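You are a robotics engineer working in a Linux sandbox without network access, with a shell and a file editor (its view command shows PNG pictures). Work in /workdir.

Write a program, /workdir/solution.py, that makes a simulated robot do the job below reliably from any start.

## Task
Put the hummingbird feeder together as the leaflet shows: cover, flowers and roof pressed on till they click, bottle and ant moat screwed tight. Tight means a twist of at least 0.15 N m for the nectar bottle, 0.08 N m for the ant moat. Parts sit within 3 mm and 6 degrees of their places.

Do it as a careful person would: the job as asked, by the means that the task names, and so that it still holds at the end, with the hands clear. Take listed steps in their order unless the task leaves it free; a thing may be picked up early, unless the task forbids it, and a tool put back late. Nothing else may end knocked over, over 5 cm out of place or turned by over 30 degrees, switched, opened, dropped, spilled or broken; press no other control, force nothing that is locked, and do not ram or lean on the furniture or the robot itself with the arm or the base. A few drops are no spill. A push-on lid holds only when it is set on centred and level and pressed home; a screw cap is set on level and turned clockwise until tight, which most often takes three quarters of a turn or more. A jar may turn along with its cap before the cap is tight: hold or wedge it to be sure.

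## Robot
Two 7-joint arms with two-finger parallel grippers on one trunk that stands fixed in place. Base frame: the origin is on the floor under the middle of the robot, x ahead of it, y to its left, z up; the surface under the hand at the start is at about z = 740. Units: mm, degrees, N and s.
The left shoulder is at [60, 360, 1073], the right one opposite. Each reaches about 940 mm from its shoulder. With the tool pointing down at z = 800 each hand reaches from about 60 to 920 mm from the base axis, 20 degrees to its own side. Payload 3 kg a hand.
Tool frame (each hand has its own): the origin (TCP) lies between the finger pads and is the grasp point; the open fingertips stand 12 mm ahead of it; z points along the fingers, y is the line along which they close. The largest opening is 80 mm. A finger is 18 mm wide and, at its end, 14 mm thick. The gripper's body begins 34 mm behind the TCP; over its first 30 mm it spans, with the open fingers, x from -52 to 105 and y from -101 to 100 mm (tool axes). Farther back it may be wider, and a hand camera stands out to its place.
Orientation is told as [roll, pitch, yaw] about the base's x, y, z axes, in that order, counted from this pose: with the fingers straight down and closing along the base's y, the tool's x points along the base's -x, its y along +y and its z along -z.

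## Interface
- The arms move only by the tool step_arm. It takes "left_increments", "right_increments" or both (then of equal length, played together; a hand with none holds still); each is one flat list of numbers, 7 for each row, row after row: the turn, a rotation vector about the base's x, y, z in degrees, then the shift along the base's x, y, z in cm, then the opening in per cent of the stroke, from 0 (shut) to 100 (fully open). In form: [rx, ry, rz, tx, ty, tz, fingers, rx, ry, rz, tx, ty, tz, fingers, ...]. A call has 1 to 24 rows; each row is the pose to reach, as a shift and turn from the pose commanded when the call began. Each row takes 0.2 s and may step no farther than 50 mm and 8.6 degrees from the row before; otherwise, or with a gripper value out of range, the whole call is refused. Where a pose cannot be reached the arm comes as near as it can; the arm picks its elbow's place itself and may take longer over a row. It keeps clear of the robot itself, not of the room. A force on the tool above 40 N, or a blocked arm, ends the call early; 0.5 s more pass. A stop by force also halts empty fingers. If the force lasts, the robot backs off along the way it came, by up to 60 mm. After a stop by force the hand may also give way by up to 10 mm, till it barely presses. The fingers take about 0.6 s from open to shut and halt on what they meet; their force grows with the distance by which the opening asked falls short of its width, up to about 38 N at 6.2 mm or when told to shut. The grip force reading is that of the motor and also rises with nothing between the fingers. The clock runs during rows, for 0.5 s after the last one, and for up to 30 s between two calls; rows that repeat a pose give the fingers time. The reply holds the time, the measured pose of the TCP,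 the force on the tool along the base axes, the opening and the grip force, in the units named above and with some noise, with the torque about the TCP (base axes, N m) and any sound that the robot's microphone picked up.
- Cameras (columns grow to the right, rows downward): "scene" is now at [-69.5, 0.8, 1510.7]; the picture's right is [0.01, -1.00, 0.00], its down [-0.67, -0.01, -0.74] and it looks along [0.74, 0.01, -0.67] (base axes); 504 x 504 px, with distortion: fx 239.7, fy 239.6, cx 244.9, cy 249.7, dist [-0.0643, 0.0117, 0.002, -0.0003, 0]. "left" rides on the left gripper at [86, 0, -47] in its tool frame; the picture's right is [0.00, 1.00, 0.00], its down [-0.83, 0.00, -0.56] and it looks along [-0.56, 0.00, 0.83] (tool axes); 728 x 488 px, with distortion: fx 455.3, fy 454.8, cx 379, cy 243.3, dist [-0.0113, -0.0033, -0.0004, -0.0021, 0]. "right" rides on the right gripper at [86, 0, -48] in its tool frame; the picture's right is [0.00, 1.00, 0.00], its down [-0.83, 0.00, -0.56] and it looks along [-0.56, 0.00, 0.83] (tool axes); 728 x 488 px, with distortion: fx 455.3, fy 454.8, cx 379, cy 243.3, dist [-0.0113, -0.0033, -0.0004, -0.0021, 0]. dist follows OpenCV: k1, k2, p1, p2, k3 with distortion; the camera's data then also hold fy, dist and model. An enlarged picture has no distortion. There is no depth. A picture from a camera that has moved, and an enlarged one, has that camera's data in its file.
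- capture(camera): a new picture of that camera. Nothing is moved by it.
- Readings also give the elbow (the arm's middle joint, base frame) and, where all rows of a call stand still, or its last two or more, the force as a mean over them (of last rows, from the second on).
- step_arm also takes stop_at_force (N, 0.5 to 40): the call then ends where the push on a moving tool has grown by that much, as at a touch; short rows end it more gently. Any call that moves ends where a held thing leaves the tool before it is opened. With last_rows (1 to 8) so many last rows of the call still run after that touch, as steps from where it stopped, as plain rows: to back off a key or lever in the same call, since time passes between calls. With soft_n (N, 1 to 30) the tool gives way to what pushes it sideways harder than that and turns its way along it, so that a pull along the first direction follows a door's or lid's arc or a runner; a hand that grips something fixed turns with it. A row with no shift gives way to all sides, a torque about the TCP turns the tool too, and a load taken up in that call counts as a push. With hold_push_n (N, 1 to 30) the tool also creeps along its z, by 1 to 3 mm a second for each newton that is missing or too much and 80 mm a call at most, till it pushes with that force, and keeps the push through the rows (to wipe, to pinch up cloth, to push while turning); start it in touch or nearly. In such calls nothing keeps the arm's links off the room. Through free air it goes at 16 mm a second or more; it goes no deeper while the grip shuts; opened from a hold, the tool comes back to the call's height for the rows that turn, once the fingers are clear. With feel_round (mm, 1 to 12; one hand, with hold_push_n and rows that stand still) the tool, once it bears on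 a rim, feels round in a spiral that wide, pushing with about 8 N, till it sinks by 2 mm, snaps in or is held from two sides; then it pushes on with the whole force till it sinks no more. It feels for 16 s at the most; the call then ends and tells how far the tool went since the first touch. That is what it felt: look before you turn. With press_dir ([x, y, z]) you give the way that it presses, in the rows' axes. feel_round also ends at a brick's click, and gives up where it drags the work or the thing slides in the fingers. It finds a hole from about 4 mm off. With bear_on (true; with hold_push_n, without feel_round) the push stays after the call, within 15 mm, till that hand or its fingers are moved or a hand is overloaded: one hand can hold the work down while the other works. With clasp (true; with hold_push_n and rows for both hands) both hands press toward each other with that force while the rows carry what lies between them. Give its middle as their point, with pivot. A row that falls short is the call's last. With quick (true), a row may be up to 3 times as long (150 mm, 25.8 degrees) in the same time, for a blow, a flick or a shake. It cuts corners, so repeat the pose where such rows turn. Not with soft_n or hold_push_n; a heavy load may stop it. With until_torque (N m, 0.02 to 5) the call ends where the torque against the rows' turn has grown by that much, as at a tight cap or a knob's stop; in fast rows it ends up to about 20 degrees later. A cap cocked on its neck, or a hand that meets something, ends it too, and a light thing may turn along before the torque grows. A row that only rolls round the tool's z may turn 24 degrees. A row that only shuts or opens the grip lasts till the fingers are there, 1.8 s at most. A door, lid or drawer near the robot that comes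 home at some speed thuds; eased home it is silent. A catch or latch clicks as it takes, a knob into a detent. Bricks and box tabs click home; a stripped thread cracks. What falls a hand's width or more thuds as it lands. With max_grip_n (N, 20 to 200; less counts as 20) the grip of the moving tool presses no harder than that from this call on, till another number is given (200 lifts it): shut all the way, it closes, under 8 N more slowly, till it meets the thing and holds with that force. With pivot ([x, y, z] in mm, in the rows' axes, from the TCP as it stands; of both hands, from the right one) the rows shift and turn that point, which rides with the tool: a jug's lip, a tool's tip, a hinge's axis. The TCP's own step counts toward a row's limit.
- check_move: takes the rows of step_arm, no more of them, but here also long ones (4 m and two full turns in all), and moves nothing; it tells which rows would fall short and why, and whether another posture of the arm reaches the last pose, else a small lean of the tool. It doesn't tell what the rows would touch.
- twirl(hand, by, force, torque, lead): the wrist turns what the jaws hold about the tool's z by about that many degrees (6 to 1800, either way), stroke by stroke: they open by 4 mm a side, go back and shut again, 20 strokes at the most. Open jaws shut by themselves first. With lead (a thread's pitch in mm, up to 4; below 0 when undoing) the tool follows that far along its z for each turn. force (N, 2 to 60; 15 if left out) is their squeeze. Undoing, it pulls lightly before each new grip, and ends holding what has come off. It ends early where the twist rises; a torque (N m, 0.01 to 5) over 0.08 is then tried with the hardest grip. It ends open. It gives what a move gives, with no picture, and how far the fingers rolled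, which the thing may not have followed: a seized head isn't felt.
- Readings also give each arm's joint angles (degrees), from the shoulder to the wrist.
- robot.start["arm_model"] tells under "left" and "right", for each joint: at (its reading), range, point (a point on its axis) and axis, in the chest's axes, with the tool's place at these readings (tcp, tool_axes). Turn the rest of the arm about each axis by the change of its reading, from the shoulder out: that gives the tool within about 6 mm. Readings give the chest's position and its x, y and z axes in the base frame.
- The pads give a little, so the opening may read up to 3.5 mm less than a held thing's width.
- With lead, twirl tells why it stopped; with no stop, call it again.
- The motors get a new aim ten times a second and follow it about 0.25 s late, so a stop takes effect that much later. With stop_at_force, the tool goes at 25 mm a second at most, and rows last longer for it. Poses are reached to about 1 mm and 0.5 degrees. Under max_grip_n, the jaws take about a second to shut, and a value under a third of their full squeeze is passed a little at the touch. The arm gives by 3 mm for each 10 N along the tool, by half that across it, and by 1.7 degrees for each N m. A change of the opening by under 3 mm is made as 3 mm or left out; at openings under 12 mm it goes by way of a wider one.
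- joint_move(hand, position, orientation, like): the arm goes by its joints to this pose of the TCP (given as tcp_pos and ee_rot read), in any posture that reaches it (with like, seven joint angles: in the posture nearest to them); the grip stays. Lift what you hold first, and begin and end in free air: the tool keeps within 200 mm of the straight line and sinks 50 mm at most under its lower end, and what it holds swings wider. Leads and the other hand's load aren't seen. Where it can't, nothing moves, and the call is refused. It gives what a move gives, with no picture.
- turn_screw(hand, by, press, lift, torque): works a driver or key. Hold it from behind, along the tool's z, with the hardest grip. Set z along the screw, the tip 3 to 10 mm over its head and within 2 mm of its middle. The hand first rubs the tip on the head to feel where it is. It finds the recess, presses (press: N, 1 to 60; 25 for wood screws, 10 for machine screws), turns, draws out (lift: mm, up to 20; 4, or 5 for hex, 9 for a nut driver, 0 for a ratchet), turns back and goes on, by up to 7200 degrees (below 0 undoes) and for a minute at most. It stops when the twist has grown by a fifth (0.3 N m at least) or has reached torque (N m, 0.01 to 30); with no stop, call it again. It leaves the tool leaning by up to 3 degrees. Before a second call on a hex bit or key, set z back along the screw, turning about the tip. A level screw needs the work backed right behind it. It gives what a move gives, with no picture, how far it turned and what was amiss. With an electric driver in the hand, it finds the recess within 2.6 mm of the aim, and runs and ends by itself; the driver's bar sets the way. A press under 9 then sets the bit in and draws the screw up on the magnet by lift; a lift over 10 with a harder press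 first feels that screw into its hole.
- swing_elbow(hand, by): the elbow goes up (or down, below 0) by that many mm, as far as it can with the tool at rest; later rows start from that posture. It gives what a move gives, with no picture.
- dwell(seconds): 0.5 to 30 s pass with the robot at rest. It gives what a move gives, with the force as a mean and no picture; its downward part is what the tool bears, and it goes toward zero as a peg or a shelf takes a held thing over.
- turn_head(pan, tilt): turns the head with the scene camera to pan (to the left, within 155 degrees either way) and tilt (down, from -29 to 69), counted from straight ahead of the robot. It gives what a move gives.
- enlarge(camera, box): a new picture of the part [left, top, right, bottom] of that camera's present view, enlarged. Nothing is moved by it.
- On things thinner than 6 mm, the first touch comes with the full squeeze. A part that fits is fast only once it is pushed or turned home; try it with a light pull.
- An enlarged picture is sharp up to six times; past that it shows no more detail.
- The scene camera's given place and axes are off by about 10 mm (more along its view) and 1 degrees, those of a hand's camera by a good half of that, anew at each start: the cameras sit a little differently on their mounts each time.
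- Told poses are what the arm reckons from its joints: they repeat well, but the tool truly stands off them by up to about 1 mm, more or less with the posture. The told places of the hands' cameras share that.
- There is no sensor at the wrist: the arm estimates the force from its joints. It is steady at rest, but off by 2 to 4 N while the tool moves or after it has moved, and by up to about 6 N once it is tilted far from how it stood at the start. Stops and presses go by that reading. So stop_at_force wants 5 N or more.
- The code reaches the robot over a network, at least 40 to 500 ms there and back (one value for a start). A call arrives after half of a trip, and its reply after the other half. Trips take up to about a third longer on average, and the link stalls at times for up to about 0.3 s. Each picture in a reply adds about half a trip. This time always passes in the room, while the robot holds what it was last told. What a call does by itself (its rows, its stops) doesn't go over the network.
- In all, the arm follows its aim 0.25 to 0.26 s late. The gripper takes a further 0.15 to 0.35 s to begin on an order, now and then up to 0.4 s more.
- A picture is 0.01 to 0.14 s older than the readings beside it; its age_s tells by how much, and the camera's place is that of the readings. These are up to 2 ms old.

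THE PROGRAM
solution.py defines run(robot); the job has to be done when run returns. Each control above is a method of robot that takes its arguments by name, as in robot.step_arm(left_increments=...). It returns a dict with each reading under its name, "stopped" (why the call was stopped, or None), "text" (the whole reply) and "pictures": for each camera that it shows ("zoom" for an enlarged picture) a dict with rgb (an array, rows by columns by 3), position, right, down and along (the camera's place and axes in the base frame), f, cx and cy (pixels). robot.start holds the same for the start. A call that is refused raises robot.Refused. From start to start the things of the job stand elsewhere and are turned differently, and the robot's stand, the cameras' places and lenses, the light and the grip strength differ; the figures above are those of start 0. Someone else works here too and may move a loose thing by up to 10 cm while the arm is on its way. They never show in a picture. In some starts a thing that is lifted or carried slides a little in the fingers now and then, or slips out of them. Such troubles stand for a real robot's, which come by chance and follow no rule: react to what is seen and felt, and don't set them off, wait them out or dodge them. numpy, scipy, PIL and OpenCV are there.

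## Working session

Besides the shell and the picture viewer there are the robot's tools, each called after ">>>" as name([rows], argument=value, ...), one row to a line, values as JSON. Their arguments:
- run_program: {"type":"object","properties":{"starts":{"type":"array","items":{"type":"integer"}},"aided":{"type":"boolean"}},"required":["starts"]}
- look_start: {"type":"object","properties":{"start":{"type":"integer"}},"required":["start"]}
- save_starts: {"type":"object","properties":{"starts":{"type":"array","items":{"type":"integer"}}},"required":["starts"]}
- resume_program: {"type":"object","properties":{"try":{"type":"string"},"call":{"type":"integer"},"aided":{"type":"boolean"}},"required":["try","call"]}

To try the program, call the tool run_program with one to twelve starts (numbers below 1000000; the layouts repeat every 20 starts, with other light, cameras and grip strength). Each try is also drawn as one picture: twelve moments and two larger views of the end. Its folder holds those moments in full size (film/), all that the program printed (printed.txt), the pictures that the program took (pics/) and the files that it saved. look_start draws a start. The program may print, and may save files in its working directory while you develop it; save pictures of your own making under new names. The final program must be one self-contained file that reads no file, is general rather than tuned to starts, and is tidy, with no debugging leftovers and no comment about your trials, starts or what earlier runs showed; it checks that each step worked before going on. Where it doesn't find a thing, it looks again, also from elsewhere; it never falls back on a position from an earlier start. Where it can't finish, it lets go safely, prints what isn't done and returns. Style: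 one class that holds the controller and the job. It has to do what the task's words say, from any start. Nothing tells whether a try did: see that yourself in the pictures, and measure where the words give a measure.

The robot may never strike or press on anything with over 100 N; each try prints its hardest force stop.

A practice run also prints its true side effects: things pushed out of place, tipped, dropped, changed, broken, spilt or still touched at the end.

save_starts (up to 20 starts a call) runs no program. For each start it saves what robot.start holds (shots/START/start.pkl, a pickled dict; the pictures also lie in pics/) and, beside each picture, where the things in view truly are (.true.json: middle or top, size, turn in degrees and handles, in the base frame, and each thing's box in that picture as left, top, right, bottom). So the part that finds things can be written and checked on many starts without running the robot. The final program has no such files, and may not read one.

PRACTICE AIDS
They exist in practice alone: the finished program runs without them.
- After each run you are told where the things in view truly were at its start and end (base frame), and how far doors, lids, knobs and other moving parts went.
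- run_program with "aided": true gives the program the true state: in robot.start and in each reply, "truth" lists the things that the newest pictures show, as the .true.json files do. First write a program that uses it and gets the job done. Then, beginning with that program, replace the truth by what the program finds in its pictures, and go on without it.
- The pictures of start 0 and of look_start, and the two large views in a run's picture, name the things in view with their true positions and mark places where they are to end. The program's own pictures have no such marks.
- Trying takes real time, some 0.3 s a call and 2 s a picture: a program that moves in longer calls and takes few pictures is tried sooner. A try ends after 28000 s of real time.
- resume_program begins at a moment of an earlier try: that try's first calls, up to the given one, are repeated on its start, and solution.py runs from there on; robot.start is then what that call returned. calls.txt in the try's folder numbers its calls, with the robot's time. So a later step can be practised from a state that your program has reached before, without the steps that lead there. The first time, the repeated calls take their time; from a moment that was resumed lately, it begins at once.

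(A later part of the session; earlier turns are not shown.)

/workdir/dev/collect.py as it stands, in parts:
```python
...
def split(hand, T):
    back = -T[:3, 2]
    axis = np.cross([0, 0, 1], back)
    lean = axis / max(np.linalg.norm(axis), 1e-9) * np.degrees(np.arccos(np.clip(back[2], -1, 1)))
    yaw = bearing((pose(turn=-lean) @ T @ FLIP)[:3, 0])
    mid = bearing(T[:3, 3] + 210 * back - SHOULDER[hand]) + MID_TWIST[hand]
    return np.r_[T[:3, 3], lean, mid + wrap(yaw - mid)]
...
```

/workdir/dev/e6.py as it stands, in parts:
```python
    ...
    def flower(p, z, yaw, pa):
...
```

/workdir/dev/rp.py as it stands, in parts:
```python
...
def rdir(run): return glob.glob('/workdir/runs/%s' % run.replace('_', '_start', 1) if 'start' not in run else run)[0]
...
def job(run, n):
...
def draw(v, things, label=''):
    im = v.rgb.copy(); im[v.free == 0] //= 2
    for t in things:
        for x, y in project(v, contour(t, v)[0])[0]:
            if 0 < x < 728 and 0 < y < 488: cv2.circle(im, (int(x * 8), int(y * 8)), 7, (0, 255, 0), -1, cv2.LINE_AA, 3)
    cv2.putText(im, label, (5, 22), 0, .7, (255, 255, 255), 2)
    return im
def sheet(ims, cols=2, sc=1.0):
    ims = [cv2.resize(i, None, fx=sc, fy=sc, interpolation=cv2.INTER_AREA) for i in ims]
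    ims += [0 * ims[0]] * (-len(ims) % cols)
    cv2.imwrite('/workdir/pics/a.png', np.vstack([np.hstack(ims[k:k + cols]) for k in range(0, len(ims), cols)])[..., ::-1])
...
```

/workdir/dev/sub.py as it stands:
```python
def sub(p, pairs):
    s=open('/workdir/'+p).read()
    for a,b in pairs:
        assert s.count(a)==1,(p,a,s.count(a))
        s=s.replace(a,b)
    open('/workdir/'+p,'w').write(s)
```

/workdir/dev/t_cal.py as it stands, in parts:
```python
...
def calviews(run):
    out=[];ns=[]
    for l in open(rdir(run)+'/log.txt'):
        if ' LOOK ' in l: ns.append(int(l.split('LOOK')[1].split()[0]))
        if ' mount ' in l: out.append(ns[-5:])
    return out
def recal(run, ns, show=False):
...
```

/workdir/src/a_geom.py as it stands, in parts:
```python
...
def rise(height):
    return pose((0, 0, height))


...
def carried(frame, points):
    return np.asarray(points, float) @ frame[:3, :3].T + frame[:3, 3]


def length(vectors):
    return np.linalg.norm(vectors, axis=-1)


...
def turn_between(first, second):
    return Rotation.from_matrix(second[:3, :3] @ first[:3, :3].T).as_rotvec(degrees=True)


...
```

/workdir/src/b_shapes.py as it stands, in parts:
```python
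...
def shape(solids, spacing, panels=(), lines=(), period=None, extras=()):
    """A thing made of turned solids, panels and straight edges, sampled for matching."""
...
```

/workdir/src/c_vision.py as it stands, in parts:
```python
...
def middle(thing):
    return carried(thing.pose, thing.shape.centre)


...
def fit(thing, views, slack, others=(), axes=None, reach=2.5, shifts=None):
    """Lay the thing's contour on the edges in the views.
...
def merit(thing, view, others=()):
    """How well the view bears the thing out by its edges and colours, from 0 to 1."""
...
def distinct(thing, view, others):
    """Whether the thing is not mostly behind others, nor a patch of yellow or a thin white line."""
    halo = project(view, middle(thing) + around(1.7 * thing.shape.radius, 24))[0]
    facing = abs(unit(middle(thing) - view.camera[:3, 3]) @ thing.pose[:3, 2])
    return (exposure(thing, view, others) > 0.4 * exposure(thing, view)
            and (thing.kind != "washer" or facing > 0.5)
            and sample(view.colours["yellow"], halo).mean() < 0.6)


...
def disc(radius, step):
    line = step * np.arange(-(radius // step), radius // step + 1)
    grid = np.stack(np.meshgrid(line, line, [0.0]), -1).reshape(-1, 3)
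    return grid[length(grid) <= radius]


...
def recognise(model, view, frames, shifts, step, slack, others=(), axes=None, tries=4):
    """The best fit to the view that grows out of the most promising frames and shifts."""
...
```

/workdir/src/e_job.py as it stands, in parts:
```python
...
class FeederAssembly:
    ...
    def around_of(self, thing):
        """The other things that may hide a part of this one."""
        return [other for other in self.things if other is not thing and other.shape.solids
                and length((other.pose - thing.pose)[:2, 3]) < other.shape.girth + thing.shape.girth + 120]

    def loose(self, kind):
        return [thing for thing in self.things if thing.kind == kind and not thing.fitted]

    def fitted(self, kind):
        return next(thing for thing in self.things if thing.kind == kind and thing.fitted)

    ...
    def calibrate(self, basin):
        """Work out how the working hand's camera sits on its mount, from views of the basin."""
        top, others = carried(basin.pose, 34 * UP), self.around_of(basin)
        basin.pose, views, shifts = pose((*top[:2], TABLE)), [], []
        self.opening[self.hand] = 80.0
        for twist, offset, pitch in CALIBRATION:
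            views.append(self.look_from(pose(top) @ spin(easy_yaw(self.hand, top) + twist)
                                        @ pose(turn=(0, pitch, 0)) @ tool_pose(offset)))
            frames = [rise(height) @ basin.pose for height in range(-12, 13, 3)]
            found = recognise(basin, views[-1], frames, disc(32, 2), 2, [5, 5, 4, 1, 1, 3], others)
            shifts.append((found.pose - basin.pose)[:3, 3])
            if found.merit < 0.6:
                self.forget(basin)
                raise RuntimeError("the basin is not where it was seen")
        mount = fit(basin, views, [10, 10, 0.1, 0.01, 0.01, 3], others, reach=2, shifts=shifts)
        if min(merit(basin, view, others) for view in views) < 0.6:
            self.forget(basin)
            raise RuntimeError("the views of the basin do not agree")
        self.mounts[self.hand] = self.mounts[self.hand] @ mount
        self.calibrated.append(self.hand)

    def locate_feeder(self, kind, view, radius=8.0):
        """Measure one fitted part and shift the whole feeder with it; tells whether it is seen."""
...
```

View /workdir/pics/a.png

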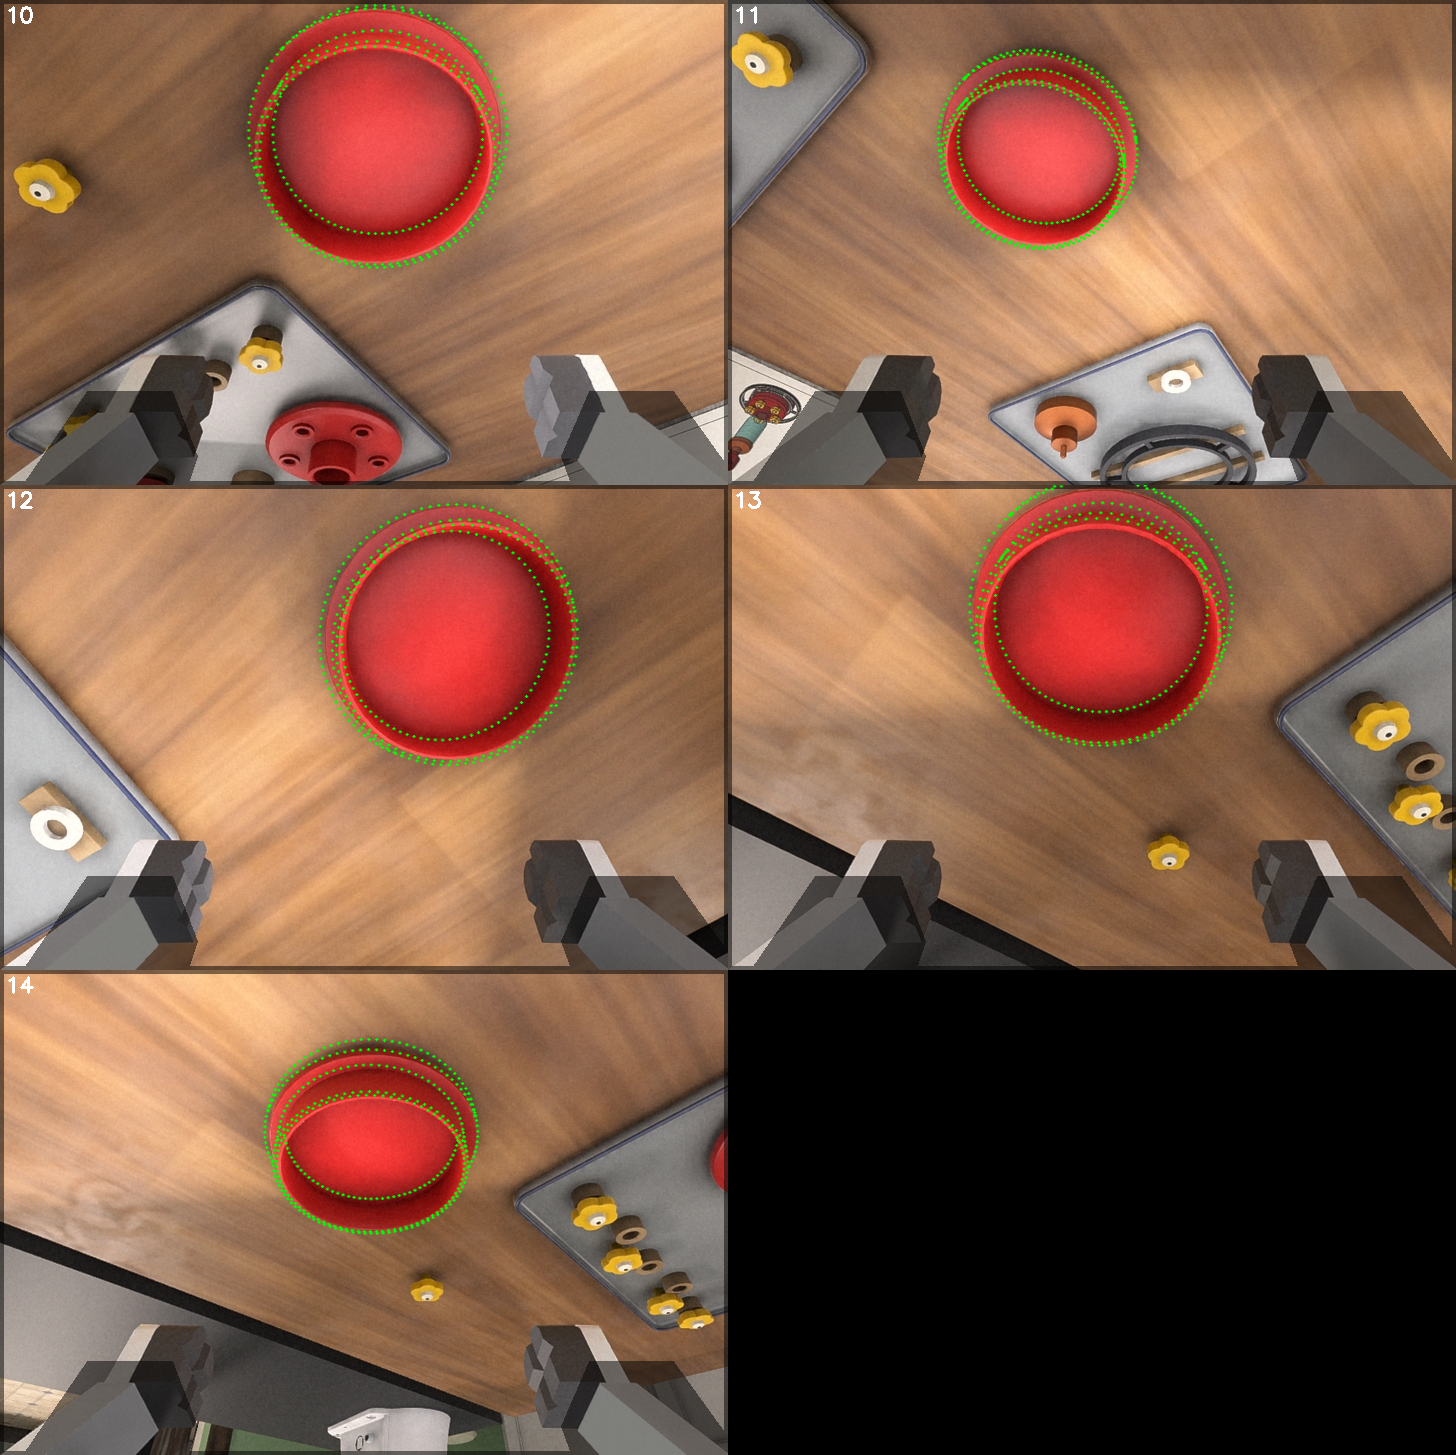

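```bash
cd /workdir
cat > dev/t_cal2.py <<'EOF'
import sys
__name__='x'
exec(open('/workdir/dev/t_cal.py').read())
def recal2(run, ns):
    j,_=job(run,ns[0]); basin=j.loose('basin')[0]; others=j.around_of(basin)
    views=[job(run,n)[1] for n in ns]; total=np.eye(4); out=[]
    for span in (33, 6):
        frames = [rise(height) @ basin.pose for height in range(-span, span+1, 3)]
        found = [recognise(basin, v, frames, disc(32 if span>10 else 8, 2), 2, [5, 5, 4, 1, 1, 3], others) for v in views]
        shifts=[(f.pose - basin.pose)[:3, 3] for f in found]
        m = fit(basin, views, [10, 10, 0.1, 0.01, 0.01, 3], others, reach=2, shifts=shifts); total=total@m
        out.append((m[:3,3].copy(),(100*np.array([f.merit for f in found])).round().min(),(100*np.array([merit(basin,v,others) for v in views])).round()))
    return total,out,basin
runs=sorted(os.path.basename(d).replace('_start','_') for d in glob.glob('/workdir/runs/04[26]_*'))
for run in runs[int(sys.argv[1])::2]:
    for ns in calviews(run):
        t=time.process_time()
        j,b,views,mount,ms,m2,sh=recal(run,ns); t1=time.process_time()
        total,out,b2=recal2(run,ns)
        print(run,'old',mount[:3,3],(100*m2).round().min(),'| p1',out[0][0],out[0][1],out[0][2].min(),'| p2',out[1][0],out[1][1],out[1][2].min(),'| d',(total-mount)[:3,3],turn_between(mount,total),(b2.pose-b.pose)[:2,3],'t%.1f %.1f'%(t1-t,time.process_time()-t1),flush=True)
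EOF
(OMP_NUM_THREADS=1 python3 dev/t_cal2.py 0 > /tmp/c0.txt &  OMP_NUM_THREADS=1 python3 dev/t_cal2.py 1 > /tmp/c1.txt; wait); cat /tmp/c0.txt /tmp/c1.txt | sed 's/  */ /g'
```

```text
042_100 old [1.6 0.9 1.9] 88.0 | p1 [1.6 0.9 1.9] 90.0 88.0 | p2 [ 0.3 -0.2 -0.1] 90.0 88.0 | d [ 0.3 -0.2 -0.1] [-0.1 -0.1 0. ] [-0. -0.] t2.8 4.8
042_100 old [-2.1 -3.4 4.3] 87.0 | p1 [-2.1 -3.4 4.3] 89.0 87.0 | p2 [-0.1 0. 0. ] 90.0 87.0 | d [-0.1 0. 0. ] [0. 0. 0.] [-0. -0.] t2.7 4.6
042_102 old [ 3.5 -5.2 -3.2] 77.0 | p1 [ 3.5 -5.2 -3.2] 85.0 77.0 | p2 [ 0.4 -0. 0.5] 85.0 83.0 | d [ 0.4 -0. 0.5] [ 0. -0.1 -0. ] [0. 0.1] t2.7 4.6
042_102 old [ 0.2 -1.3 -6.2] 89.0 | p1 [ 0.2 -1.3 -6.2] 90.0 89.0 | p2 [ 0.1 -0. 0. ] 90.0 89.0 | d [ 0.1 -0. 0. ] [-0. -0. 0.] [ 0. -0.] t2.7 4.6
042_104 old [ 6.1 3.6 -0.1] 85.0 | p1 [ 6.1 3.6 -0.1] 88.0 85.0 | p2 [ 0.3 -0.3 -0.1] 87.0 85.0 | d [ 0.3 -0.3 -0.1] [-0.1 -0.1 0.1] [ 0. -0.] t2.7 4.6
042_104 old [-4.7 -9.4 -6. ] 82.0 | p1 [-4.7 -9.4 -6. ] 85.0 82.0 | p2 [-0.1 -0.2 -0. ] 85.0 82.0 | d [-0.1 -0.2 -0. ] [-0. 0. -0.1] [0. 0.] t2.6 4.3
042_106 old [0.8 8.2 5.4] 86.0 | p1 [0.8 8.2 5.4] 90.0 86.0 | p2 [-0.2 -0.1 -0. ] 90.0 87.0 | d [-0.2 -0.1 -0. ] [-0. 0. 0.] [0. 0.] t2.5 4.2
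042_106 old [ 1.2 -0. 4.2] 84.0 | p1 [ 1.2 -0. 4.2] 85.0 84.0 | p2 [-0.1 -0.3 0.1] 91.0 83.0 | d [-0.1 -0.3 0.1] [-0.1 0. 0. ] [0. 0.] t2.6 4.3
042_108 old [-1.2 0.5 13.7] 83.0 | p1 [-1.2 0.5 13.7] 90.0 83.0 | p2 [ 0.1 0.1 -0. ] 91.0 82.0 | d [ 0.1 0.1 -0. ] [ 0. -0. 0.1] [0. 0.] t2.5 4.3
042_108 old [-9.1 -2.6 0. ] 88.0 | p1 [-9.1 -2.6 0. ] 90.0 88.0 | p2 [-0.2 -0. -0. ] 91.0 87.0 | d [-0.2 -0. -0. ] [-0. 0.1 -0. ] [-0. 0.] t2.6 4.4
042_110 old [-3.4 1.4 -0.3] 86.0 | p1 [-3.4 1.4 -0.3] 89.0 86.0 | p2 [-0.2 -0.2 -0. ] 89.0 87.0 | d [-0.2 -0.2 -0. ] [-0. 0. 0.1] [ 0. -0.] t2.6 4.2
042_110 old [1.9 6.2 2.4] 88.0 | p1 [1.9 6.2 2.4] 88.0 88.0 | p2 [ 0.3 -0.1 -0. ] 89.0 87.0 | d [ 0.3 -0.1 -0. ] [-0. -0.1 -0.1] [ 0. -0.] t2.4 4.1
046_112 old [ 2.8 -2.7 4.9] 87.0 | p1 [ 2.8 -2.7 4.9] 87.0 87.0 | p2 [0.1 0.1 0.1] 89.0 87.0 | d [0.1 0.1 0.1] [ 0. -0. -0.] [-0. 0.] t2.5 4.2
046_112 old [-0.6 -0. 3.8] 84.0 | p1 [-0.6 -0. 3.8] 86.0 84.0 | p2 [ 0.1 -0.1 -0. ] 84.0 84.0 | d [ 0.1 -0.1 -0. ] [-0. -0. 0.1] [ 0. -0.] t2.5 4.3
046_114 old [ 2.2 -1.9 6.1] 81.0 | p1 [ 2.2 -1.9 6.1] 84.0 81.0 | p2 [0.1 0.1 0.1] 83.0 81.0 | d [0.1 0.1 0.1] [ 0. -0. -0.] [-0. 0.] t2.6 4.3
046_114 old [-4.8 0.5 -0.3] 86.0 | p1 [-4.8 0.5 -0.3] 85.0 86.0 | p2 [-0.1 0.1 0.1] 86.0 86.0 | d [-0.1 0.1 0.1] [ 0. 0. -0.] [0. 0.] t2.4 4.2
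046_116 old [ 3.8 -1.8 3.9] 89.0 | p1 [ 3.8 -1.8 3.9] 89.0 89.0 | p2 [ 0. -0.2 -0. ] 90.0 89.0 | d [ 0.1 -0.3 -0. ] [-0.1 -0. -0. ] [-0. -0.] t2.5 4.1
046_116 old [ 5.3 0.1 -14.1] 90.0 | p1 [ 5.2 0.2 -14.1] 91.0 89.0 | p2 [ 0.2 -0.2 -0. ] 91.0 89.0 | d [ 0.1 -0.1 -0. ] [-0. -0. 0.1] [-0. 0.] t2.6 4.3
046_118 old [-4.1 -3.8 -4.3] 81.0 | p1 [-4. -3.9 -4.3] 89.0 81.0 | p2 [-0.3 0. 0. ] 88.0 79.0 | d [-0.2 -0. 0. ] [-0. 0.1 -0.1] [-0. -0.] t2.6 4.3
046_118 old [ 4.5 -0.2 -1.6] 88.0 | p1 [ 4.5 -0.2 -1.6] 88.0 88.0 | p2 [-0. 0. -0.1] 89.0 87.0 | d [-0. 0. -0.1] [-0. -0. 0.1] [-0. 0.] t2.5 4.3
046_120 old [ 4.5 -1.2 -1.6] 87.0 | p1 [ 4.5 -1.2 -1.6] 88.0 87.0 | p2 [ 0.1 -0. -0. ] 88.0 87.0 | d [ 0.1 -0. 0. ] [-0. -0. 0.] [0. 0.] t2.4 4.1
046_120 old [ 3.2 -6.1 -2.6] 88.0 | p1 [ 3.2 -6.1 -2.6] 91.0 88.0 | p2 [-0. -0.2 -0. ] 90.0 88.0 | d [-0. -0.2 -0. ] [-0. 0. -0.] [0. 0.] t2.5 4.3
046_125 old [2. 5.2 6. ] 84.0 | p1 [2. 5.2 6. ] 89.0 84.0 | p2 [ 0.4 -0.1 -0. ] 89.0 84.0 | d [ 0.4 -0.1 -0. ] [-0. -0.1 0.1] [-0. -0.] t2.5 4.1
046_125 old [-0. -6.3 5.8] 86.0 | p1 [-0. -6.3 5.8] 90.0 86.0 | p2 [-0. 0.1 -0.1] 89.0 88.0 | d [-0. 0.1 -0.1] [0. 0. 0.1] [-0. -0.1] t2.5 4.0
042_101 old [-2.5 0.7 2.3] 89.0 | p1 [-2.5 0.7 2.3] 89.0 89.0 | p2 [ 0. -0. -0.] 90.0 88.0 | d [ 0. -0. -0.] [ 0. -0. 0.] [0. 0.] t3.2 5.0
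042_101 old [-1. -1.3 -5.1] 88.0 | p1 [-1. -1.3 -5.1] 86.0 88.0 | p2 [-0.3 0.1 -0. ] 86.0 87.0 | d [-0.3 0.1 -0. ] [0. 0.1 0. ] [-0. 0.] t2.7 4.4
042_103 old [ 0. -1.8 5.3] 86.0 | p1 [ 0. -1.8 5.3] 90.0 86.0 | p2 [ 0.1 -0.3 -0.1] 90.0 87.0 | d [ 0.1 -0.3 -0.1] [-0.1 -0. 0.1] [ 0. -0.] t2.7 4.6
042_103 old [ 7.3 3.9 -0.4] 90.0 | p1 [ 7.3 3.9 -0.4] 90.0 90.0 | p2 [ 0.1 -0.1 -0. ] 90.0 89.0 | d [ 0.1 -0.1 -0. ] [-0. -0. 0.1] [-0. 0.] t2.9 4.9
042_105 old [2.1 0.5 2.9] 90.0 | p1 [2.1 0.5 2.9] 90.0 90.0 | p2 [ 0.1 -0. -0. ] 91.0 90.0 | d [ 0.1 -0. -0. ] [-0. -0. -0.] [-0. 0.] t2.6 4.5
042_105 old [-3.4 -3. 4.6] 89.0 | p1 [-3.4 -3. 4.6] 88.0 89.0 | p2 [-0. -0.2 0. ] 89.0 89.0 | d [-0. -0.2 0. ] [-0. 0. 0.] [-0. 0.] t2.6 4.2
042_107 old [-0.5 1.2 5.7] 84.0 | p1 [-0.5 1.2 5.7] 88.0 84.0 | p2 [-0.2 -0.3 -0.1] 89.0 85.0 | d [-0.2 -0.3 -0. ] [-0.1 0.1 -0. ] [ 0. -0.] t2.7 4.6
042_107 old [-5.5 -2.2 -0.3] 87.0 | p1 [-5.5 -2.2 -0.3] 88.0 87.0 | p2 [-0.4 -0.3 -0. ] 89.0 87.0 | d [-0.4 -0.3 -0. ] [-0.1 0.1 -0.1] [0. 0.] t2.5 4.1
042_109 old [ 1.8 0.7 -8.9] 82.0 | p1 [ 1.8 0.7 -8.9] 83.0 82.0 | p2 [ 0. -0.2 -0. ] 84.0 80.0 | d [ 0. -0.2 -0. ] [-0. -0. 0.1] [0.1 0. ] t2.5 4.4
042_109 old [ 2.3 1.9 -6.3] 87.0 | p1 [ 2.3 1.9 -6.3] 87.0 87.0 | p2 [-0.3 -0.1 -0. ] 87.0 85.0 | d [-0.3 -0.1 -0. ] [-0. 0.1 0. ] [-0. 0.] t2.6 4.4
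042_111 old [ 2.4 -0.8 -5.1] 87.0 | p1 [ 2.4 -0.8 -5.1] 91.0 87.0 | p2 [ 0.3 -0.1 -0. ] 91.0 86.0 | d [ 0.3 -0.1 -0. ] [-0. -0.1 0. ] [-0. -0.] t2.6 4.2
042_111 old [-2.5 -4.3 -0.4] 76.0 | p1 [-2.5 -4.3 -0.4] 88.0 76.0 | p2 [ 0.1 -0.3 -0.1] 88.0 78.0 | d [ 0.1 -0.3 -0.1] [-0.1 -0. 0.1] [-0. 0.] t2.4 4.0
046_113 old [ 0.9 -8.6 7.7] 88.0 | p1 [ 0.9 -8.7 7.7] 89.0 88.0 | p2 [-0. -0.2 -0. ] 88.0 88.0 | d [-0. -0.2 -0. ] [-0.1 0. 0. ] [-0. -0.] t2.7 4.7
046_113 old [ 4.6 -1.2 4. ] 87.0 | p1 [ 4.6 -1.2 4. ] 86.0 87.0 | p2 [ 0.2 -0.1 -0. ] 88.0 88.0 | d [ 0.2 -0.1 -0. ] [-0. -0.1 0.1] [ 0. -0.] t2.6 4.4
046_115 old [-3.1 2. -9.1] 84.0 | p1 [-3.1 1.9 -9.1] 87.0 82.0 | p2 [ 0.1 -0.4 -0.1] 88.0 81.0 | d [ 0.1 -0.5 -0.1] [-0.1 -0. 0.1] [ 0. -0.] t2.8 4.6
046_115 old [ 5.6 -1.9 -1.5] 87.0 | p1 [ 5.6 -1.9 -1.5] 89.0 87.0 | p2 [ 0.3 -0.1 -0. ] 90.0 86.0 | d [ 0.3 -0.1 -0. ] [-0. -0.1 0. ] [-0. -0.] t2.5 4.4
046_117 old [ 2.1 0.4 -5. ] 89.0 | p1 [ 2.1 0.4 -5. ] 89.0 89.0 | p2 [0.2 0. 0. ] 90.0 88.0 | d [0.2 0. 0. ] [ 0. -0. 0.] [-0. -0.] t2.6 4.5
046_117 old [ 2.9 5.3 -15.5] 65.0 | p1 [ 3.2 3. -21.7] 91.0 90.0 | p2 [ 0.2 -0.1 -0. ] 91.0 90.0 | d [ 0.5 -2.4 -6.3] [-0.9 -0.5 1.6] [-1.3 -1.3] t2.6 4.3
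046_119 old [3.5 6.4 2. ] 91.0 | p1 [3.5 6.4 2. ] 91.0 91.0 | p2 [ 0. -0.1 -0. ] 91.0 91.0 | d [ 0. -0.1 -0. ] [-0. -0. 0.] [ 0. -0.] t2.6 4.5
046_119 old [-3.4 -5.3 -0.7] 89.0 | p1 [-3.4 -5.3 -0.7] 88.0 89.0 | p2 [ 0. -0. -0.] 89.0 89.0 | d [ 0. -0. -0.] [-0. -0. -0.] [0. 0.] t2.6 4.3
046_123 old [-0. 1.5 10.2] 86.0 | p1 [-0. 1.5 10.2] 88.0 86.0 | p2 [-0.3 0.1 -0. ] 89.0 87.0 | d [-0.3 0.1 -0. ] [ 0. 0.1 -0. ] [-0. -0.] t2.4 4.0
046_123 old [ 4.1 -4.1 7.8] 88.0 | p1 [ 4.1 -4.1 7.8] 86.0 88.0 | p2 [-0.1 0.1 -0. ] 87.0 86.0 | d [-0.1 0.1 -0. ] [ 0. 0. -0.1] [ 0. -0.] t2.5 4.2
046_126 old [-7.6 2.7 16.1] 80.0 | p1 [-7.6 2.7 16.1] 83.0 80.0 | p2 [0.4 0.2 0.1] 81.0 81.0 | d [0.4 0.3 0.2] [ 0.1 -0.1 0. ] [-0. 0.] t2.4 4.0
046_126 old [-7.2 0.7 -4.7] 81.0 | p1 [-7.2 0.7 -4.7] 86.0 81.0 | p2 [-0. 0.2 0. ] 87.0 81.0 | d [-0. 0.2 0. ] [ 0. 0. -0.] [ 0. -0.] t2.6 4.2
```

```bash
cd /workdir; python3 - <<'EOF'
exec(open('dev/sub.py').read())
sub('src/e_job.py',[("for height in range(-12, 13, 3)]","for height in range(-33, 34, 3)]")])
sub('src/c_vision.py',[('''    """Whether the thing is not mostly behind others, nor a patch of yellow or a thin white line."""
''','''    """Whether the thing is not mostly hidden, a patch of yellow, a white line or a fitted flower."""
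    heads = [carried(other.pose, solid.heart) for other in others if other.kind == "cover"
             for solid in other.shape.solids if solid.colour == "yellow"]
'''),('''            and (thing.kind != "washer" or facing > 0.5)
''','''            and (thing.kind != "washer" or facing > 0.5)
            and all(length(head - middle(thing)) > 13 for head in heads)
''')])
EOF
for a in "112 214" "118 211" "120 214" "125 362" "126 24"; do set -- $a; echo "#### $1"; n=$(grep -n "c$2 .*RAISE" runs/046_start$1/log.txt | head -1 | cut -d: -f1); sed -n "$((n-9)),$((n+7))p" runs/046_start$1/log.txt | cut -c1-260 | sed 's/  */ /g'; done; grep -h RAISE runs/046_start126/log.txt
```

```text
#### 112
 423.1 c208 observe True washer [546.6 503.7 752. ] T0.0 y0 m0.76
 423.1 c208 observe True roof [671. 493.4 746.3] T0.0 y-0 m0.82
 423.1 c208 observe True perch tray [623.8 597.2 740.1] T0.0 y-5 m0.68
 423.1 c208 plan left washer [546.6 503.7 752. ] T0.0 y0 m0.76 cost11.9 open42 slant0 pitch0 gz13.4 tw11
 425.5 c210 LOOK 51 left [545.8 503.6 800. ] tw11 sl0 j7 -65.8 cpu150
 425.5 c210 observe True washer [546.1 503.3 752. ] T0.0 y0 m0.71
 425.5 c210 plan left washer [546.4 503.5 752. ] T0.0 y0 m0.71 cost11.6 open42 slant0 pitch0 gz13.4 tw11
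 429.6 c212 ARM left {'stop_at_force': 7} [546.1, 503.2, 765.3] [0.0, 0.0, -17.8] F [-0.6, 0.5, 1.0] M [-0.04, 0.0, 0.07] w 42.9 []
 431.1 c213 ARM left {} [546.1, 503.2, 765.4] [0.0, 0.0, -17.8] F [-0.8, 0.5, 1.0] M [-0.05, -0.02, 0.07] w 19.7 ['stopped in row 1 (left hand): the held thing left the tool; the commanded pose is now the measured one']
 433.0 c214 RAISE fetch RuntimeError('the fingers did not get the washer')
 433.0 c214 FORGET washer [546.3 503.2 752. ] T0.0 y0 m0.71
 433.9 c215 ARM left {} [546.1, 503.3, 765.6] [0.0, 0.0, -17.8] F [-0.7, 0.4, 1.0] M [-0.04, -0.03, 0.1] w 42.3 []
 438.5 c218 LOOK 52 left [492.4 520.1 979. ] tw7 sl0 j7 -21.7 cpu151
 438.5 c218 new washer [548.9 502.2 749.3] T11.9 y-2 m0.77
 438.5 c218 plan left washer [548.9 502.2 749.3] T11.9 y-2 m0.77 cost18.4 open42 slant12 pitch0 gz13.4 tw43
 444.4 c220 LOOK 53 left [523. 505.5 871.5] tw43 sl12 j7 -37.7 cpu153
 444.4 c220 observe True washer [546.5 502.9 752. ] T0.0 y72 m0.69
#### 118
 496.9 c205 observe True washer [551.5 412.2 752. ] T0.0 y-2 m0.77
 496.9 c205 observe True roof [674.7 392.1 746.2] T0.0 y-0 m0.81
 496.9 c205 observe True perch tray [635.4 499.5 740.3] T0.0 y-9 m0.81
 496.9 c205 plan left washer [551.5 412.2 752. ] T0.0 y-2 m0.77 cost11.6 open42 slant0 pitch0 gz13.4 tw19
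 499.8 c207 LOOK 50 left [551.3 412.6 800.3] tw19 sl0 j7 -38.0 cpu156
 499.8 c207 observe True washer [551.3 412.6 752. ] T0.0 y-2 m0.74
 499.8 c207 plan left washer [551.4 412.4 752. ] T0.0 y-2 m0.74 cost11.6 open42 slant0 pitch0 gz13.4 tw19
 505.1 c209 ARM left {'stop_at_force': 7} [552.0, 412.2, 765.3] [0.1, -0.1, -20.1] F [1.3, -0.7, -1.0] M [0.16, -0.05, 0.14] w 43.0 []
 506.7 c210 ARM left {} [551.9, 412.3, 765.4] [0.1, -0.1, -20.6] F [1.5, -1.1, -0.9] M [0.13, 0.06, 0.15] w 19.5 ['stopped in row 1 (left hand): the held thing left the tool; the commanded pose is now the measured one']
 508.9 c211 RAISE fetch RuntimeError('the fingers did not get the washer')
 508.9 c211 FORGET washer [551.4 412.5 752. ] T0.0 y-2 m0.74
 510.4 c212 ARM left {} [551.9, 412.3, 765.5] [0.1, -0.1, -20.6] F [1.1, -1.0, -1.0] M [0.13, 0.03, 0.16] w 42.2 []
 514.7 c215 LOOK 51 left [497.2 432.8 980.2] tw15 sl0 j7 -25.3 cpu156
 521.5 c217 LOOK 52 left [587.4 457.3 979.7] tw-94 sl0 j7 -141.4 cpu158
 521.5 c217 new washer [550.8 411.2 749.3] T7.9 y-105 m0.80
 521.5 c217 plan left washer [550.8 411.2 749.3] T7.9 y-105 m0.80 cost20.1 open42 slant8 pitch0 gz13.4 tw-123
 526.6 c219 LOOK 53 left [554.6 428. 871.6] tw-124 sl8 j7 -183.7 cpu160
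#### 120
 435.3 c208 observe True roof [783.5 388.2 745.7] T0.0 y-0 m0.82
 435.3 c208 observe True perch tray [708.7 474.5 740.1] T0.0 y12 m0.77
 435.3 c208 plan left washer [661.1 363. 752. ] T0.0 y-0 m0.79 cost12.9 open42 slant0 pitch0 gz13.4 tw45
 437.6 c210 LOOK 51 left [661.7 362.8 800. ] tw45 sl0 j7 -18.9 cpu145
 437.6 c210 observe True washer [661.6 363.2 752. ] T0.0 y-0 m0.76
 437.6 c210 plan left washer [661.3 363.1 752. ] T0.0 y-0 m0.76 cost12.9 open42 slant0 pitch0 gz13.4 tw45
 442.0 c212 ARM left {'stop_at_force': 7} [660.9, 363.1, 765.4] [0.0, -0.3, -0.1] F [-0.1, 0.0, 1.6] M [0.02, 0.01, 0.22] w 41.7 []
 443.2 c213 ARM left {} [661.0, 363.1, 765.5] [0.0, -0.3, -0.1] F [0.0, -0.1, 1.6] M [0.05, 0.02, 0.22] w 22.8 []
 443.7 c214 ARM left {} [660.9, 363.1, 765.5] [0.0, -0.3, -0.1] F [0.1, 0.2, 1.4] M [0.01, 0.04, 0.25] w 20.7 ['stopped in row 1 (left hand): the held thing left the tool; the commanded pose is now the measured one']
 443.7 c214 RAISE move RuntimeError('the arm was stopped on its way')
 448.5 c217 LOOK 52 left [480.5 118. 872.9] tw3 sl0 j7 -45.1 cpu146
 448.5 c217 held True m0.69 washer [480.6 117.7 859.4] T0.2 y-72 m0.76 change [-0. 0. 0.] [-0. -0. 0.]
 448.5 c217 feeder True cover [479.9 118.3 768. ] T0.0 y6 m0.85 merit 0.68
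 455.7 c220 ARM left {'stop_at_force': 7} [479.7, 118.8, 816.6] [0.0, -0.1, -72.1] F [1.1, 0.8, 0.2] M [0.0, 0.06, 0.23] w 24.3 ['stopped in row 12 (left hand): touch']
 455.7 c220 delivered washer [479.8 118.5 803.1] T0.2 y-72 m0.76 over seat [-0.2 0.3 20.6]
 456.9 c221 ARM left {} [479.7, 118.8, 816.6] [0.0, -0.1, -72.6] F [1.4, 0.7, 0.3] M [-0.05, 0.05, 0.21] w 32.4 []
 459.8 c224 LOOK 53 left [482.6 108.9 892.7] tw3 sl0 j7 -45.1 cpu147
#### 125
 696.6 c356 LOOK 67 left [675.6 389. 888.8] tw6 sl0 j7 -41.6 cpu176
 696.6 c356 observe True roof [675.4 389.3 746.4] T0.0 y0 m0.83
 696.6 c356 plan left roof [675.4 389.3 746.4] T0.0 y0 m0.83 cost7.4 open44 slant0 pitch0 gz33.5 tw6
 698.7 c358 LOOK 68 left [675.3 389.3 814.3] tw6 sl0 j7 -43.0 cpu177
 698.7 c358 observe True roof [675.4 389.7 746.4] T0.0 y0 m0.76
 698.7 c358 plan left roof [675.4 389.5 746.4] T0.0 y-0 m0.76 cost7.4 open44 slant0 pitch0 gz33.5 tw6
 703.0 c360 ARM left {'stop_at_force': 7} [675.4, 388.9, 780.0] [0.1, -0.1, -36.6] F [1.2, 0.0, 0.1] M [-0.15, 0.03, -0.06] w 44.4 []
 704.7 c361 ARM left {} [675.4, 388.9, 780.0] [0.0, -0.1, -36.6] F [1.0, -0.3, 0.1] M [-0.17, 0.03, -0.05] w 24.6 []
 706.0 c362 ARM left {} [675.5, 389.4, 809.6] [0.1, -0.1, -36.6] F [-0.6, 1.0, -0.3] M [-0.28, -0.13, 0.14] w 0.0 ['stopped in row 5 (left hand): the held thing left the tool; the commanded pose is now the measured one']
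 706.0 c362 RAISE move RuntimeError('the arm was stopped on its way')
 706.0 c362 FORGET roof [675.2 389.7 776. ] T0.1 y-0 m0.76
 707.2 c363 ARM left {} [675.5, 389.5, 809.2] [0.1, -0.1, -36.6] F [-0.2, 1.1, -0.5] M [-0.24, -0.1, 0.14] w 43.6 []
 710.5 c366 LOOK 69 left [628.6 424.4 980. ] tw2 sl0 j7 -44.4 cpu177
 710.5 c366 new roof [675.3 389.6 746. ] T0.4 y0 m0.81
 710.5 c366 plan left roof [675.3 389.6 746. ] T0.4 y0 m0.81 cost9.3 open44 slant0 pitch0 gz33.5 tw-66
 717.5 c368 LOOK 70 left [675.7 389. 889.5] tw-66 sl0 j7 -109.6 cpu181
 717.5 c368 observe True roof [676.1 389.9 746.2] T0.0 y0 m0.82
#### 126
 63.3 c18 LOOK 8 left [588.2 166.4 877.8] tw118 sl0 j7 54.9 cpu75
 63.3 c18 observe True basin [632.2 134.1 739.9] T0.0 y-1 m0.85
 63.3 c18 plan left basin [632.2 134.1 739.9] T0.0 y-1 m0.85 cost6.2 open26 slant0 pitch0 gz28.0 tw119
 65.2 c20 LOOK 9 left [588.4 166.4 802.8] tw118 sl0 j7 48.8 cpu75
 65.2 c20 observe True basin [632.6 133.8 740.1] T0.0 y-0 m0.74
 65.2 c20 plan left basin [632.4 133.9 740. ] T0.0 y-1 m0.74 cost6.2 open26 slant0 pitch0 gz28.0 tw118
 69.7 c22 ARM left {'stop_at_force': 7} [588.8, 166.9, 768.4] [0.2, 0.1, 52.8] F [-0.5, -0.3, 0.2] M [0.16, -0.06, -0.1] w 25.9 []
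 70.9 c23 ARM left {} [588.8, 166.9, 768.5] [0.1, 0.1, 52.8] F [-0.8, -0.2, 0.3] M [0.11, -0.07, -0.11] w 3.4 []
 72.6 c24 ARM left {} [588.6, 166.8, 798.5] [0.2, 0.1, 52.8] F [-1.0, 0.6, -2.4] M [-0.13, -0.08, -0.07] w 0.0 ['stopped in row 5 (left hand): the held thing left the tool; the commanded pose is now the measured one']
 72.6 c24 RAISE move RuntimeError('the arm was stopped on its way')
 72.6 c24 FORGET basin [631.9 134. 769.9] T0.1 y-1 m0.74
 74.0 c25 ARM left {} [588.7, 166.9, 798.6] [0.2, 0.1, 52.8] F [-1.0, 0.5, -2.4] M [-0.11, -0.07, -0.07] w 25.9 []
 77.5 c28 LOOK 10 left [596. 88.7 980. ] tw123 sl0 j7 66.1 cpu75
 77.5 c28 new basin [630.2 138.3 740.1] T0.6 y0 m0.82
 77.5 c28 site [440. 120. 740.]
 77.5 c28 plan left basin [630.2 138.3 740.1] T0.6 y0 m0.82 cost6.2 open26 slant1 pitch0 gz28.0 tw109
 81.7 c30 LOOK 11 left [590.8 177.7 877.2] tw109 sl1 j7 46.2 cpu78
  72.6 c24     RAISE move RuntimeError('the arm was stopped on its way')
 808.0 c395      RAISE move RuntimeError('the arm was stopped on its way')
```

```bash
cd /workdir; grep -h RAISE runs/04[26]_*/log.txt | sed -E 's/.*RAISE //' | sort | uniq -c | sort -rn; grep -c "measure False" runs/04[26]_*/log.txt | grep -v ":0"; grep -h "measure True" runs/04[26]_*/log.txt | sed -E 's/.*\] ([a-z]+) \[.* m([0-9.]+).*/\1 \2/' | sort | awk '{a[$1]=a[$1]" "$2} END{for(k in a){n=split(a[k],b," "); print k, n, b[1], b[2], b[3], b[int(n/10)+1], b[int(n/2)]}}'; grep -h "feeder True" runs/04[26]_*/log.txt | sed -E 's/.*True ([a-z]+) .* merit ([0-9.]+).*/\1 \2/' | sort | awk '{a[$1]=a[$1]" "$2} END{for(k in a){n=split(a[k],b," "); print k, n, b[1], b[2], b[3], b[int(n/10)+1], b[int(n/2)]}}'; grep -c "feeder False" runs/04[26]_*/log.txt | grep -v ":0"
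```

```text
     10 move RuntimeError('the arm was stopped on its way')
     10 hover RuntimeError('the feeder is not to be seen')
      8 fetch RuntimeError('the fingers met something at the washer')
      7 fetch RuntimeError('the washer is not where it was seen')
      4 fetch RuntimeError('the fingers met something at the flower')
      3 inspect RuntimeError('the flower is not on its place')
      3 fetch RuntimeError('the fingers did not get the washer')
      2 search RuntimeError('no washer is to be seen')
      1 hover RuntimeError('the flower needs another grip')
      1 fetch RuntimeError('the flower is not where it was seen')
      1 fetch RuntimeError('the fingers did not get the ring')
      1 fetch RuntimeError('the cover is not where it was seen')
      1 fetch RuntimeError('the bottle is not where it was seen')
runs/042_start103/log.txt:19
runs/046_start117/log.txt:12
moat 190 0.76 0.76 0.77 0.79 0.82
flower 208 0.49 0.49 0.51 0.66 0.87
washer 21 0.58 0.60 0.60 0.60 0.73
ring 24 0.62 0.62 0.63 0.63 0.65
roof 42 0.79 0.79 0.80 0.82 0.84
cover 48 0.84 0.85 0.85 0.86 0.88
bottle 201 0.58 0.58 0.60 0.63 0.70
basin 72 0.61 0.65 0.69 0.72 0.81
roof 253 0.76 0.76 0.77 0.81 0.87
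cover 1073 0.48 0.51 0.52 0.64 0.73
runs/042_start111/log.txt:4
runs/046_start117/log.txt:40
```

```bash
cd /workdir; grep -B3 -A8 "feeder False" runs/042_start111/log.txt | cut -c1-220 | sed 's/  */ /g' | head -50; grep -H "measure True" runs/04[26]_*/log.txt | grep flower | grep -E "m0\.[45]" | cut -c1-150 | sed 's/  */ /g' | head -20;  grep -H "feeder True cover" runs/04[26]_*/log.txt | grep -E "merit 0\.(4|5[0-6])" | grep -v start117 | cut -c1-150 | sed 's/  */ /g' | head -20
```

```text
 440.6 c199 ARM right {} [564.4, -92.4, 762.2] [-0.1, 31.4, 160.7] F [0.1, 0.8, -1.0] M [-0.15, 0.06, -0.01] w 28.1 []
 445.4 c202 LOOK 48 right [466.6 24.9 855.6] tw50 sl18 j7 -80.7 cpu165
 445.4 c202 held True m0.65 flower [464.6 27.1 830.8] T0.2 y-31 m0.84 change [ 0.3 -0.2 0.2] [-0.2 -0.2 -0.4]
 445.4 c202 feeder False cover [438.6 57. 768. ] T0.0 y23 m0.86 merit 0.46
 448.9 c204 LOOK 49 right [ 493.1 15.6 1046.2] tw57 sl0 j7 -90.4 cpu166
 448.9 c204 feeder True cover [438.7 57.9 768. ] T0.0 y23 m0.86 merit 0.75
 453.7 c206 LOOK 50 right [466.1 26.2 854.8] tw50 sl18 j7 -81.8 cpu168
 453.7 c206 held True m0.68 flower [464. 28.2 829.9] T0.5 y-26 m0.84 change [ 0.1 -0.3 -0. ] [-0.6 0.1 3.9]
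 453.7 c206 feeder False cover [438.7 57.9 768. ] T0.0 y23 m0.86 merit 0.44
 457.1 c208 LOOK 51 right [ 493.4 16.7 1046.4] tw57 sl0 j7 -90.7 cpu169
 457.1 c208 feeder True cover [438.7 58. 768. ] T0.0 y23 m0.86 merit 0.75
 461.9 c210 LOOK 52 right [466.4 26.1 854.6] tw46 sl18 j7 -77.8 cpu172
 461.9 c210 held True m0.70 flower [464.7 28.3 829.6] T0.4 y-31 m0.84 change [ 0.1 -0.1 -0.1] [-0.1 -0.1 -0.3]
 461.9 c210 feeder False cover [438.7 58. 768. ] T0.0 y23 m0.86 merit 0.45
 465.3 c212 LOOK 53 right [ 490.1 13.1 1046.7] tw53 sl0 j7 -87.6 cpu173
 465.3 c212 feeder True cover [438.7 58.1 768. ] T0.0 y23 m0.86 merit 0.76
 470.2 c214 LOOK 54 right [466.5 26.3 854.2] tw47 sl19 j7 -78.6 cpu175
 470.2 c214 held True m0.72 flower [464.8 28.6 829.2] T0.3 y-30 m0.84 change [ 0.1 -0. 0. ] [ 0.1 -0.1 0.3]
 470.2 c214 feeder False cover [438.7 58.1 768. ] T0.0 y23 m0.86 merit 0.45
 473.6 c216 LOOK 55 right [ 490.4 14. 1046.1] tw54 sl0 j7 -87.9 cpu176
 473.6 c216 feeder True cover [438.5 58.2 768. ] T0.0 y23 m0.86 merit 0.75
 473.6 c216 site [ 430. -190. 740.]
 483.9 c218 ARM right {'stop_at_force': 7} [429.3, -192.5, 767.3] [0.3, -17.9, 69.7] F [0.5, 0.3, 0.7] M [-0.03, 0.17, -0.05] w 26.9 ['stopped in row 11 (right hand): touch']
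 485.0 c219 ARM right {} [429.3, -192.5, 767.2] [0.3, -17.9, 69.7] F [0.5, 0.2, 0.3] M [-0.05, 0.16, -0.06] w 38.2 []
 486.9 c220 FORGET flower [ 429.8 -189.9 742.3] T1.1 y-89 m0.84
 486.9 c220 RAISE hover RuntimeError('the flower needs another grip')
 490.6 c223 LOOK 56 right [ 416.6 -247.1 980.1] tw14 sl0 j7 -35.2 cpu180
runs/042_start102/log.txt: 374.4 c152 measure True [-0. -0.1 3. ] flower [391.9 214.7 778.9] T0.3 y8 m0.54
runs/042_start102/log.txt: 388.2 c159 measure True [-0.5 -0.1 0.9] flower [391.5 215. 776.9] T0.4 y9 m0.54
runs/042_start104/log.txt: 403.2 c171 measure True [-0.8 0.2 1.1] flower [437. 121.2 777. ] T0.6 y28 m0.57
runs/046_start113/log.txt: 286.1 c135 measure True [0.5 0.7 1.3] flower [493.5 97.9 777.3] T0.6 y-35 m0.57
runs/046_start113/log.txt: 297.7 c142 measure True [ 0.3 0.7 -0.2] flower [493.4 98. 775.9] T0.6 y-35 m0.57
runs/046_start117/log.txt: 383.8 c166 measure True [-0.3 0.7 2.2] flower [449.4 168. 778.1] T0.3 y-18 m0.54
runs/046_start120/log.txt: 293.5 c132 measure True [0. 0.3 1. ] flower [487.2 158. 777. ] T0.7 y0 m0.51
runs/046_start120/log.txt: 327.1 c149 measure True [-0.3 0.2 2.2] flower [445.9 138.8 778.2] T1.0 y-11 m0.49
runs/046_start120/log.txt: 339.9 c157 measure True [-0.6 0.5 0.6] flower [445.6 138.8 776.6] T0.3 y-12 m0.49
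runs/046_start120/log.txt: 414.3 c198 measure True [-0.2 -0.7 2.4] flower [496.2 80.7 778.3] T0.9 y25 m0.58
runs/046_start120/log.txt: 426.2 c205 measure True [ 0.1 -0.4 1. ] flower [496.6 81.3 776.9] T0.8 y24 m0.58
runs/042_start102/log.txt: 522.3 c223 feeder True cover [430.2 208.4 767.9] T0.0 y25 m0.88 merit 0.54
runs/042_start102/log.txt: 535.8 c230 feeder True cover [430. 209.3 767.9] T0.0 y25 m0.88 merit 0.56
runs/042_start102/log.txt: 604.3 c260 feeder True cover [427. 207.7 767.9] T0.0 y23 m0.88 merit 0.55
runs/042_start102/log.txt: 604.3 c260 feeder True cover [427. 207.6 767.9] T0.0 y23 m0.88 merit 0.56
runs/042_start102/log.txt: 634.5 c273 feeder True cover [425.2 207.1 767.9] T0.0 y23 m0.88 merit 0.54
runs/042_start102/log.txt: 665.1 c286 feeder True cover [423.4 206.8 767.9] T0.0 y23 m0.88 merit 0.55
runs/042_start102/log.txt: 694.9 c299 feeder True cover [420.9 205.8 767.9] T0.0 y20 m0.88 merit 0.53
runs/042_start102/log.txt: 725.0 c312 feeder True cover [418.3 204.5 767.9] T0.0 y18 m0.88 merit 0.54
runs/042_start102/log.txt: 755.0 c325 feeder True cover [416.4 203.9 767.9] T0.0 y15 m0.88 merit 0.53
runs/042_start102/log.txt: 755.0 c325 feeder True cover [416.2 203.8 767.9] T0.0 y15 m0.88 merit 0.56
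runs/042_start102/log.txt: 784.8 c338 feeder True cover [414.5 203.2 767.9] T0.0 y20 m0.88 merit 0.55
runs/042_start102/log.txt: 784.8 c338 feeder True cover [414.3 203.1 767.9] T0.0 y20 m0.88 merit 0.55
runs/042_start102/log.txt: 814.7 c351 feeder True cover [411.8 202.3 767.9] T0.0 y-11 m0.88 merit 0.51
runs/042_start102/log.txt: 814.7 c351 feeder True cover [411.8 202.3 767.9] T0.0 y-11 m0.88 merit 0.55
runs/042_start102/log.txt: 836.3 c362 feeder True cover [411.9 200.5 767.9] T0.0 y22 m0.88 merit 0.55
runs/042_start102/log.txt: 836.3 c362 feeder True cover [411.9 200.5 767.9] T0.0 y22 m0.88 merit 0.55
runs/042_start102/log.txt: 972.6 c422 feeder True cover [410.3 201.2 767.9] T0.0 y21 m0.88 merit 0.54
runs/042_start111/log.txt: 518.4 c234 feeder True cover [439.8 56.8 768. ] T0.0 y23 m0.86 merit 0.55
```

```bash
cd /workdir; grep -E "c351 .*LOOK" runs/042_start102/log.txt; grep -E "c149 .*LOOK" runs/046_start120/log.txt; cat > /tmp/t.py <<'EOF'
exec(open('/workdir/dev/rp.py').read())
def lk(run,c):
    return [int(l.split('LOOK')[1].split()[0]) for l in open(rdir(run)+'/log.txt') if ' LOOK ' in l and ' c%d '%c in l][0]
ims=[]
for run,c in (('042_102',351),('046_120',149)):
    n=lk(run,c); j,v=job(run,n); cov=j.fitted('cover'); j.locate_feeder('cover',v)
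    ims+=[v.rgb.copy(), draw(v,[cov],run)]
    print({k:float(m.mean().round(3)) for k,m in v.colours.items()})
sheet(ims,2)
EOF
python3 /tmp/t.py
```

```text
 814.7 c351   LOOK 68 left [413.9 203.  951.5] tw90 sl0 j7 21.7 cpu181
 327.1 c149    LOOK 38 right [436.9 143.8 904.8] tw52 sl0 j7 -73.3 cpu126
{'red': 0.04800000041723251, 'yellow': 0.00800000037997961, 'teal': 0.07800000160932541, 'copper': 0.15800000727176666, 'brown': 0.5789999961853027, 'white': 0.1720000058412552, 'grey': 0.35100001096725464, 'black': 0.06400000303983688}
{'red': 0.12399999797344208, 'yellow': 0.004000000189989805, 'teal': 0.0, 'copper': 0.0689999982714653, 'brown': 0.5860000252723694, 'white': 0.12700000405311584, 'grey': 0.17299999296665192, 'black': 0.23399999737739563}
```

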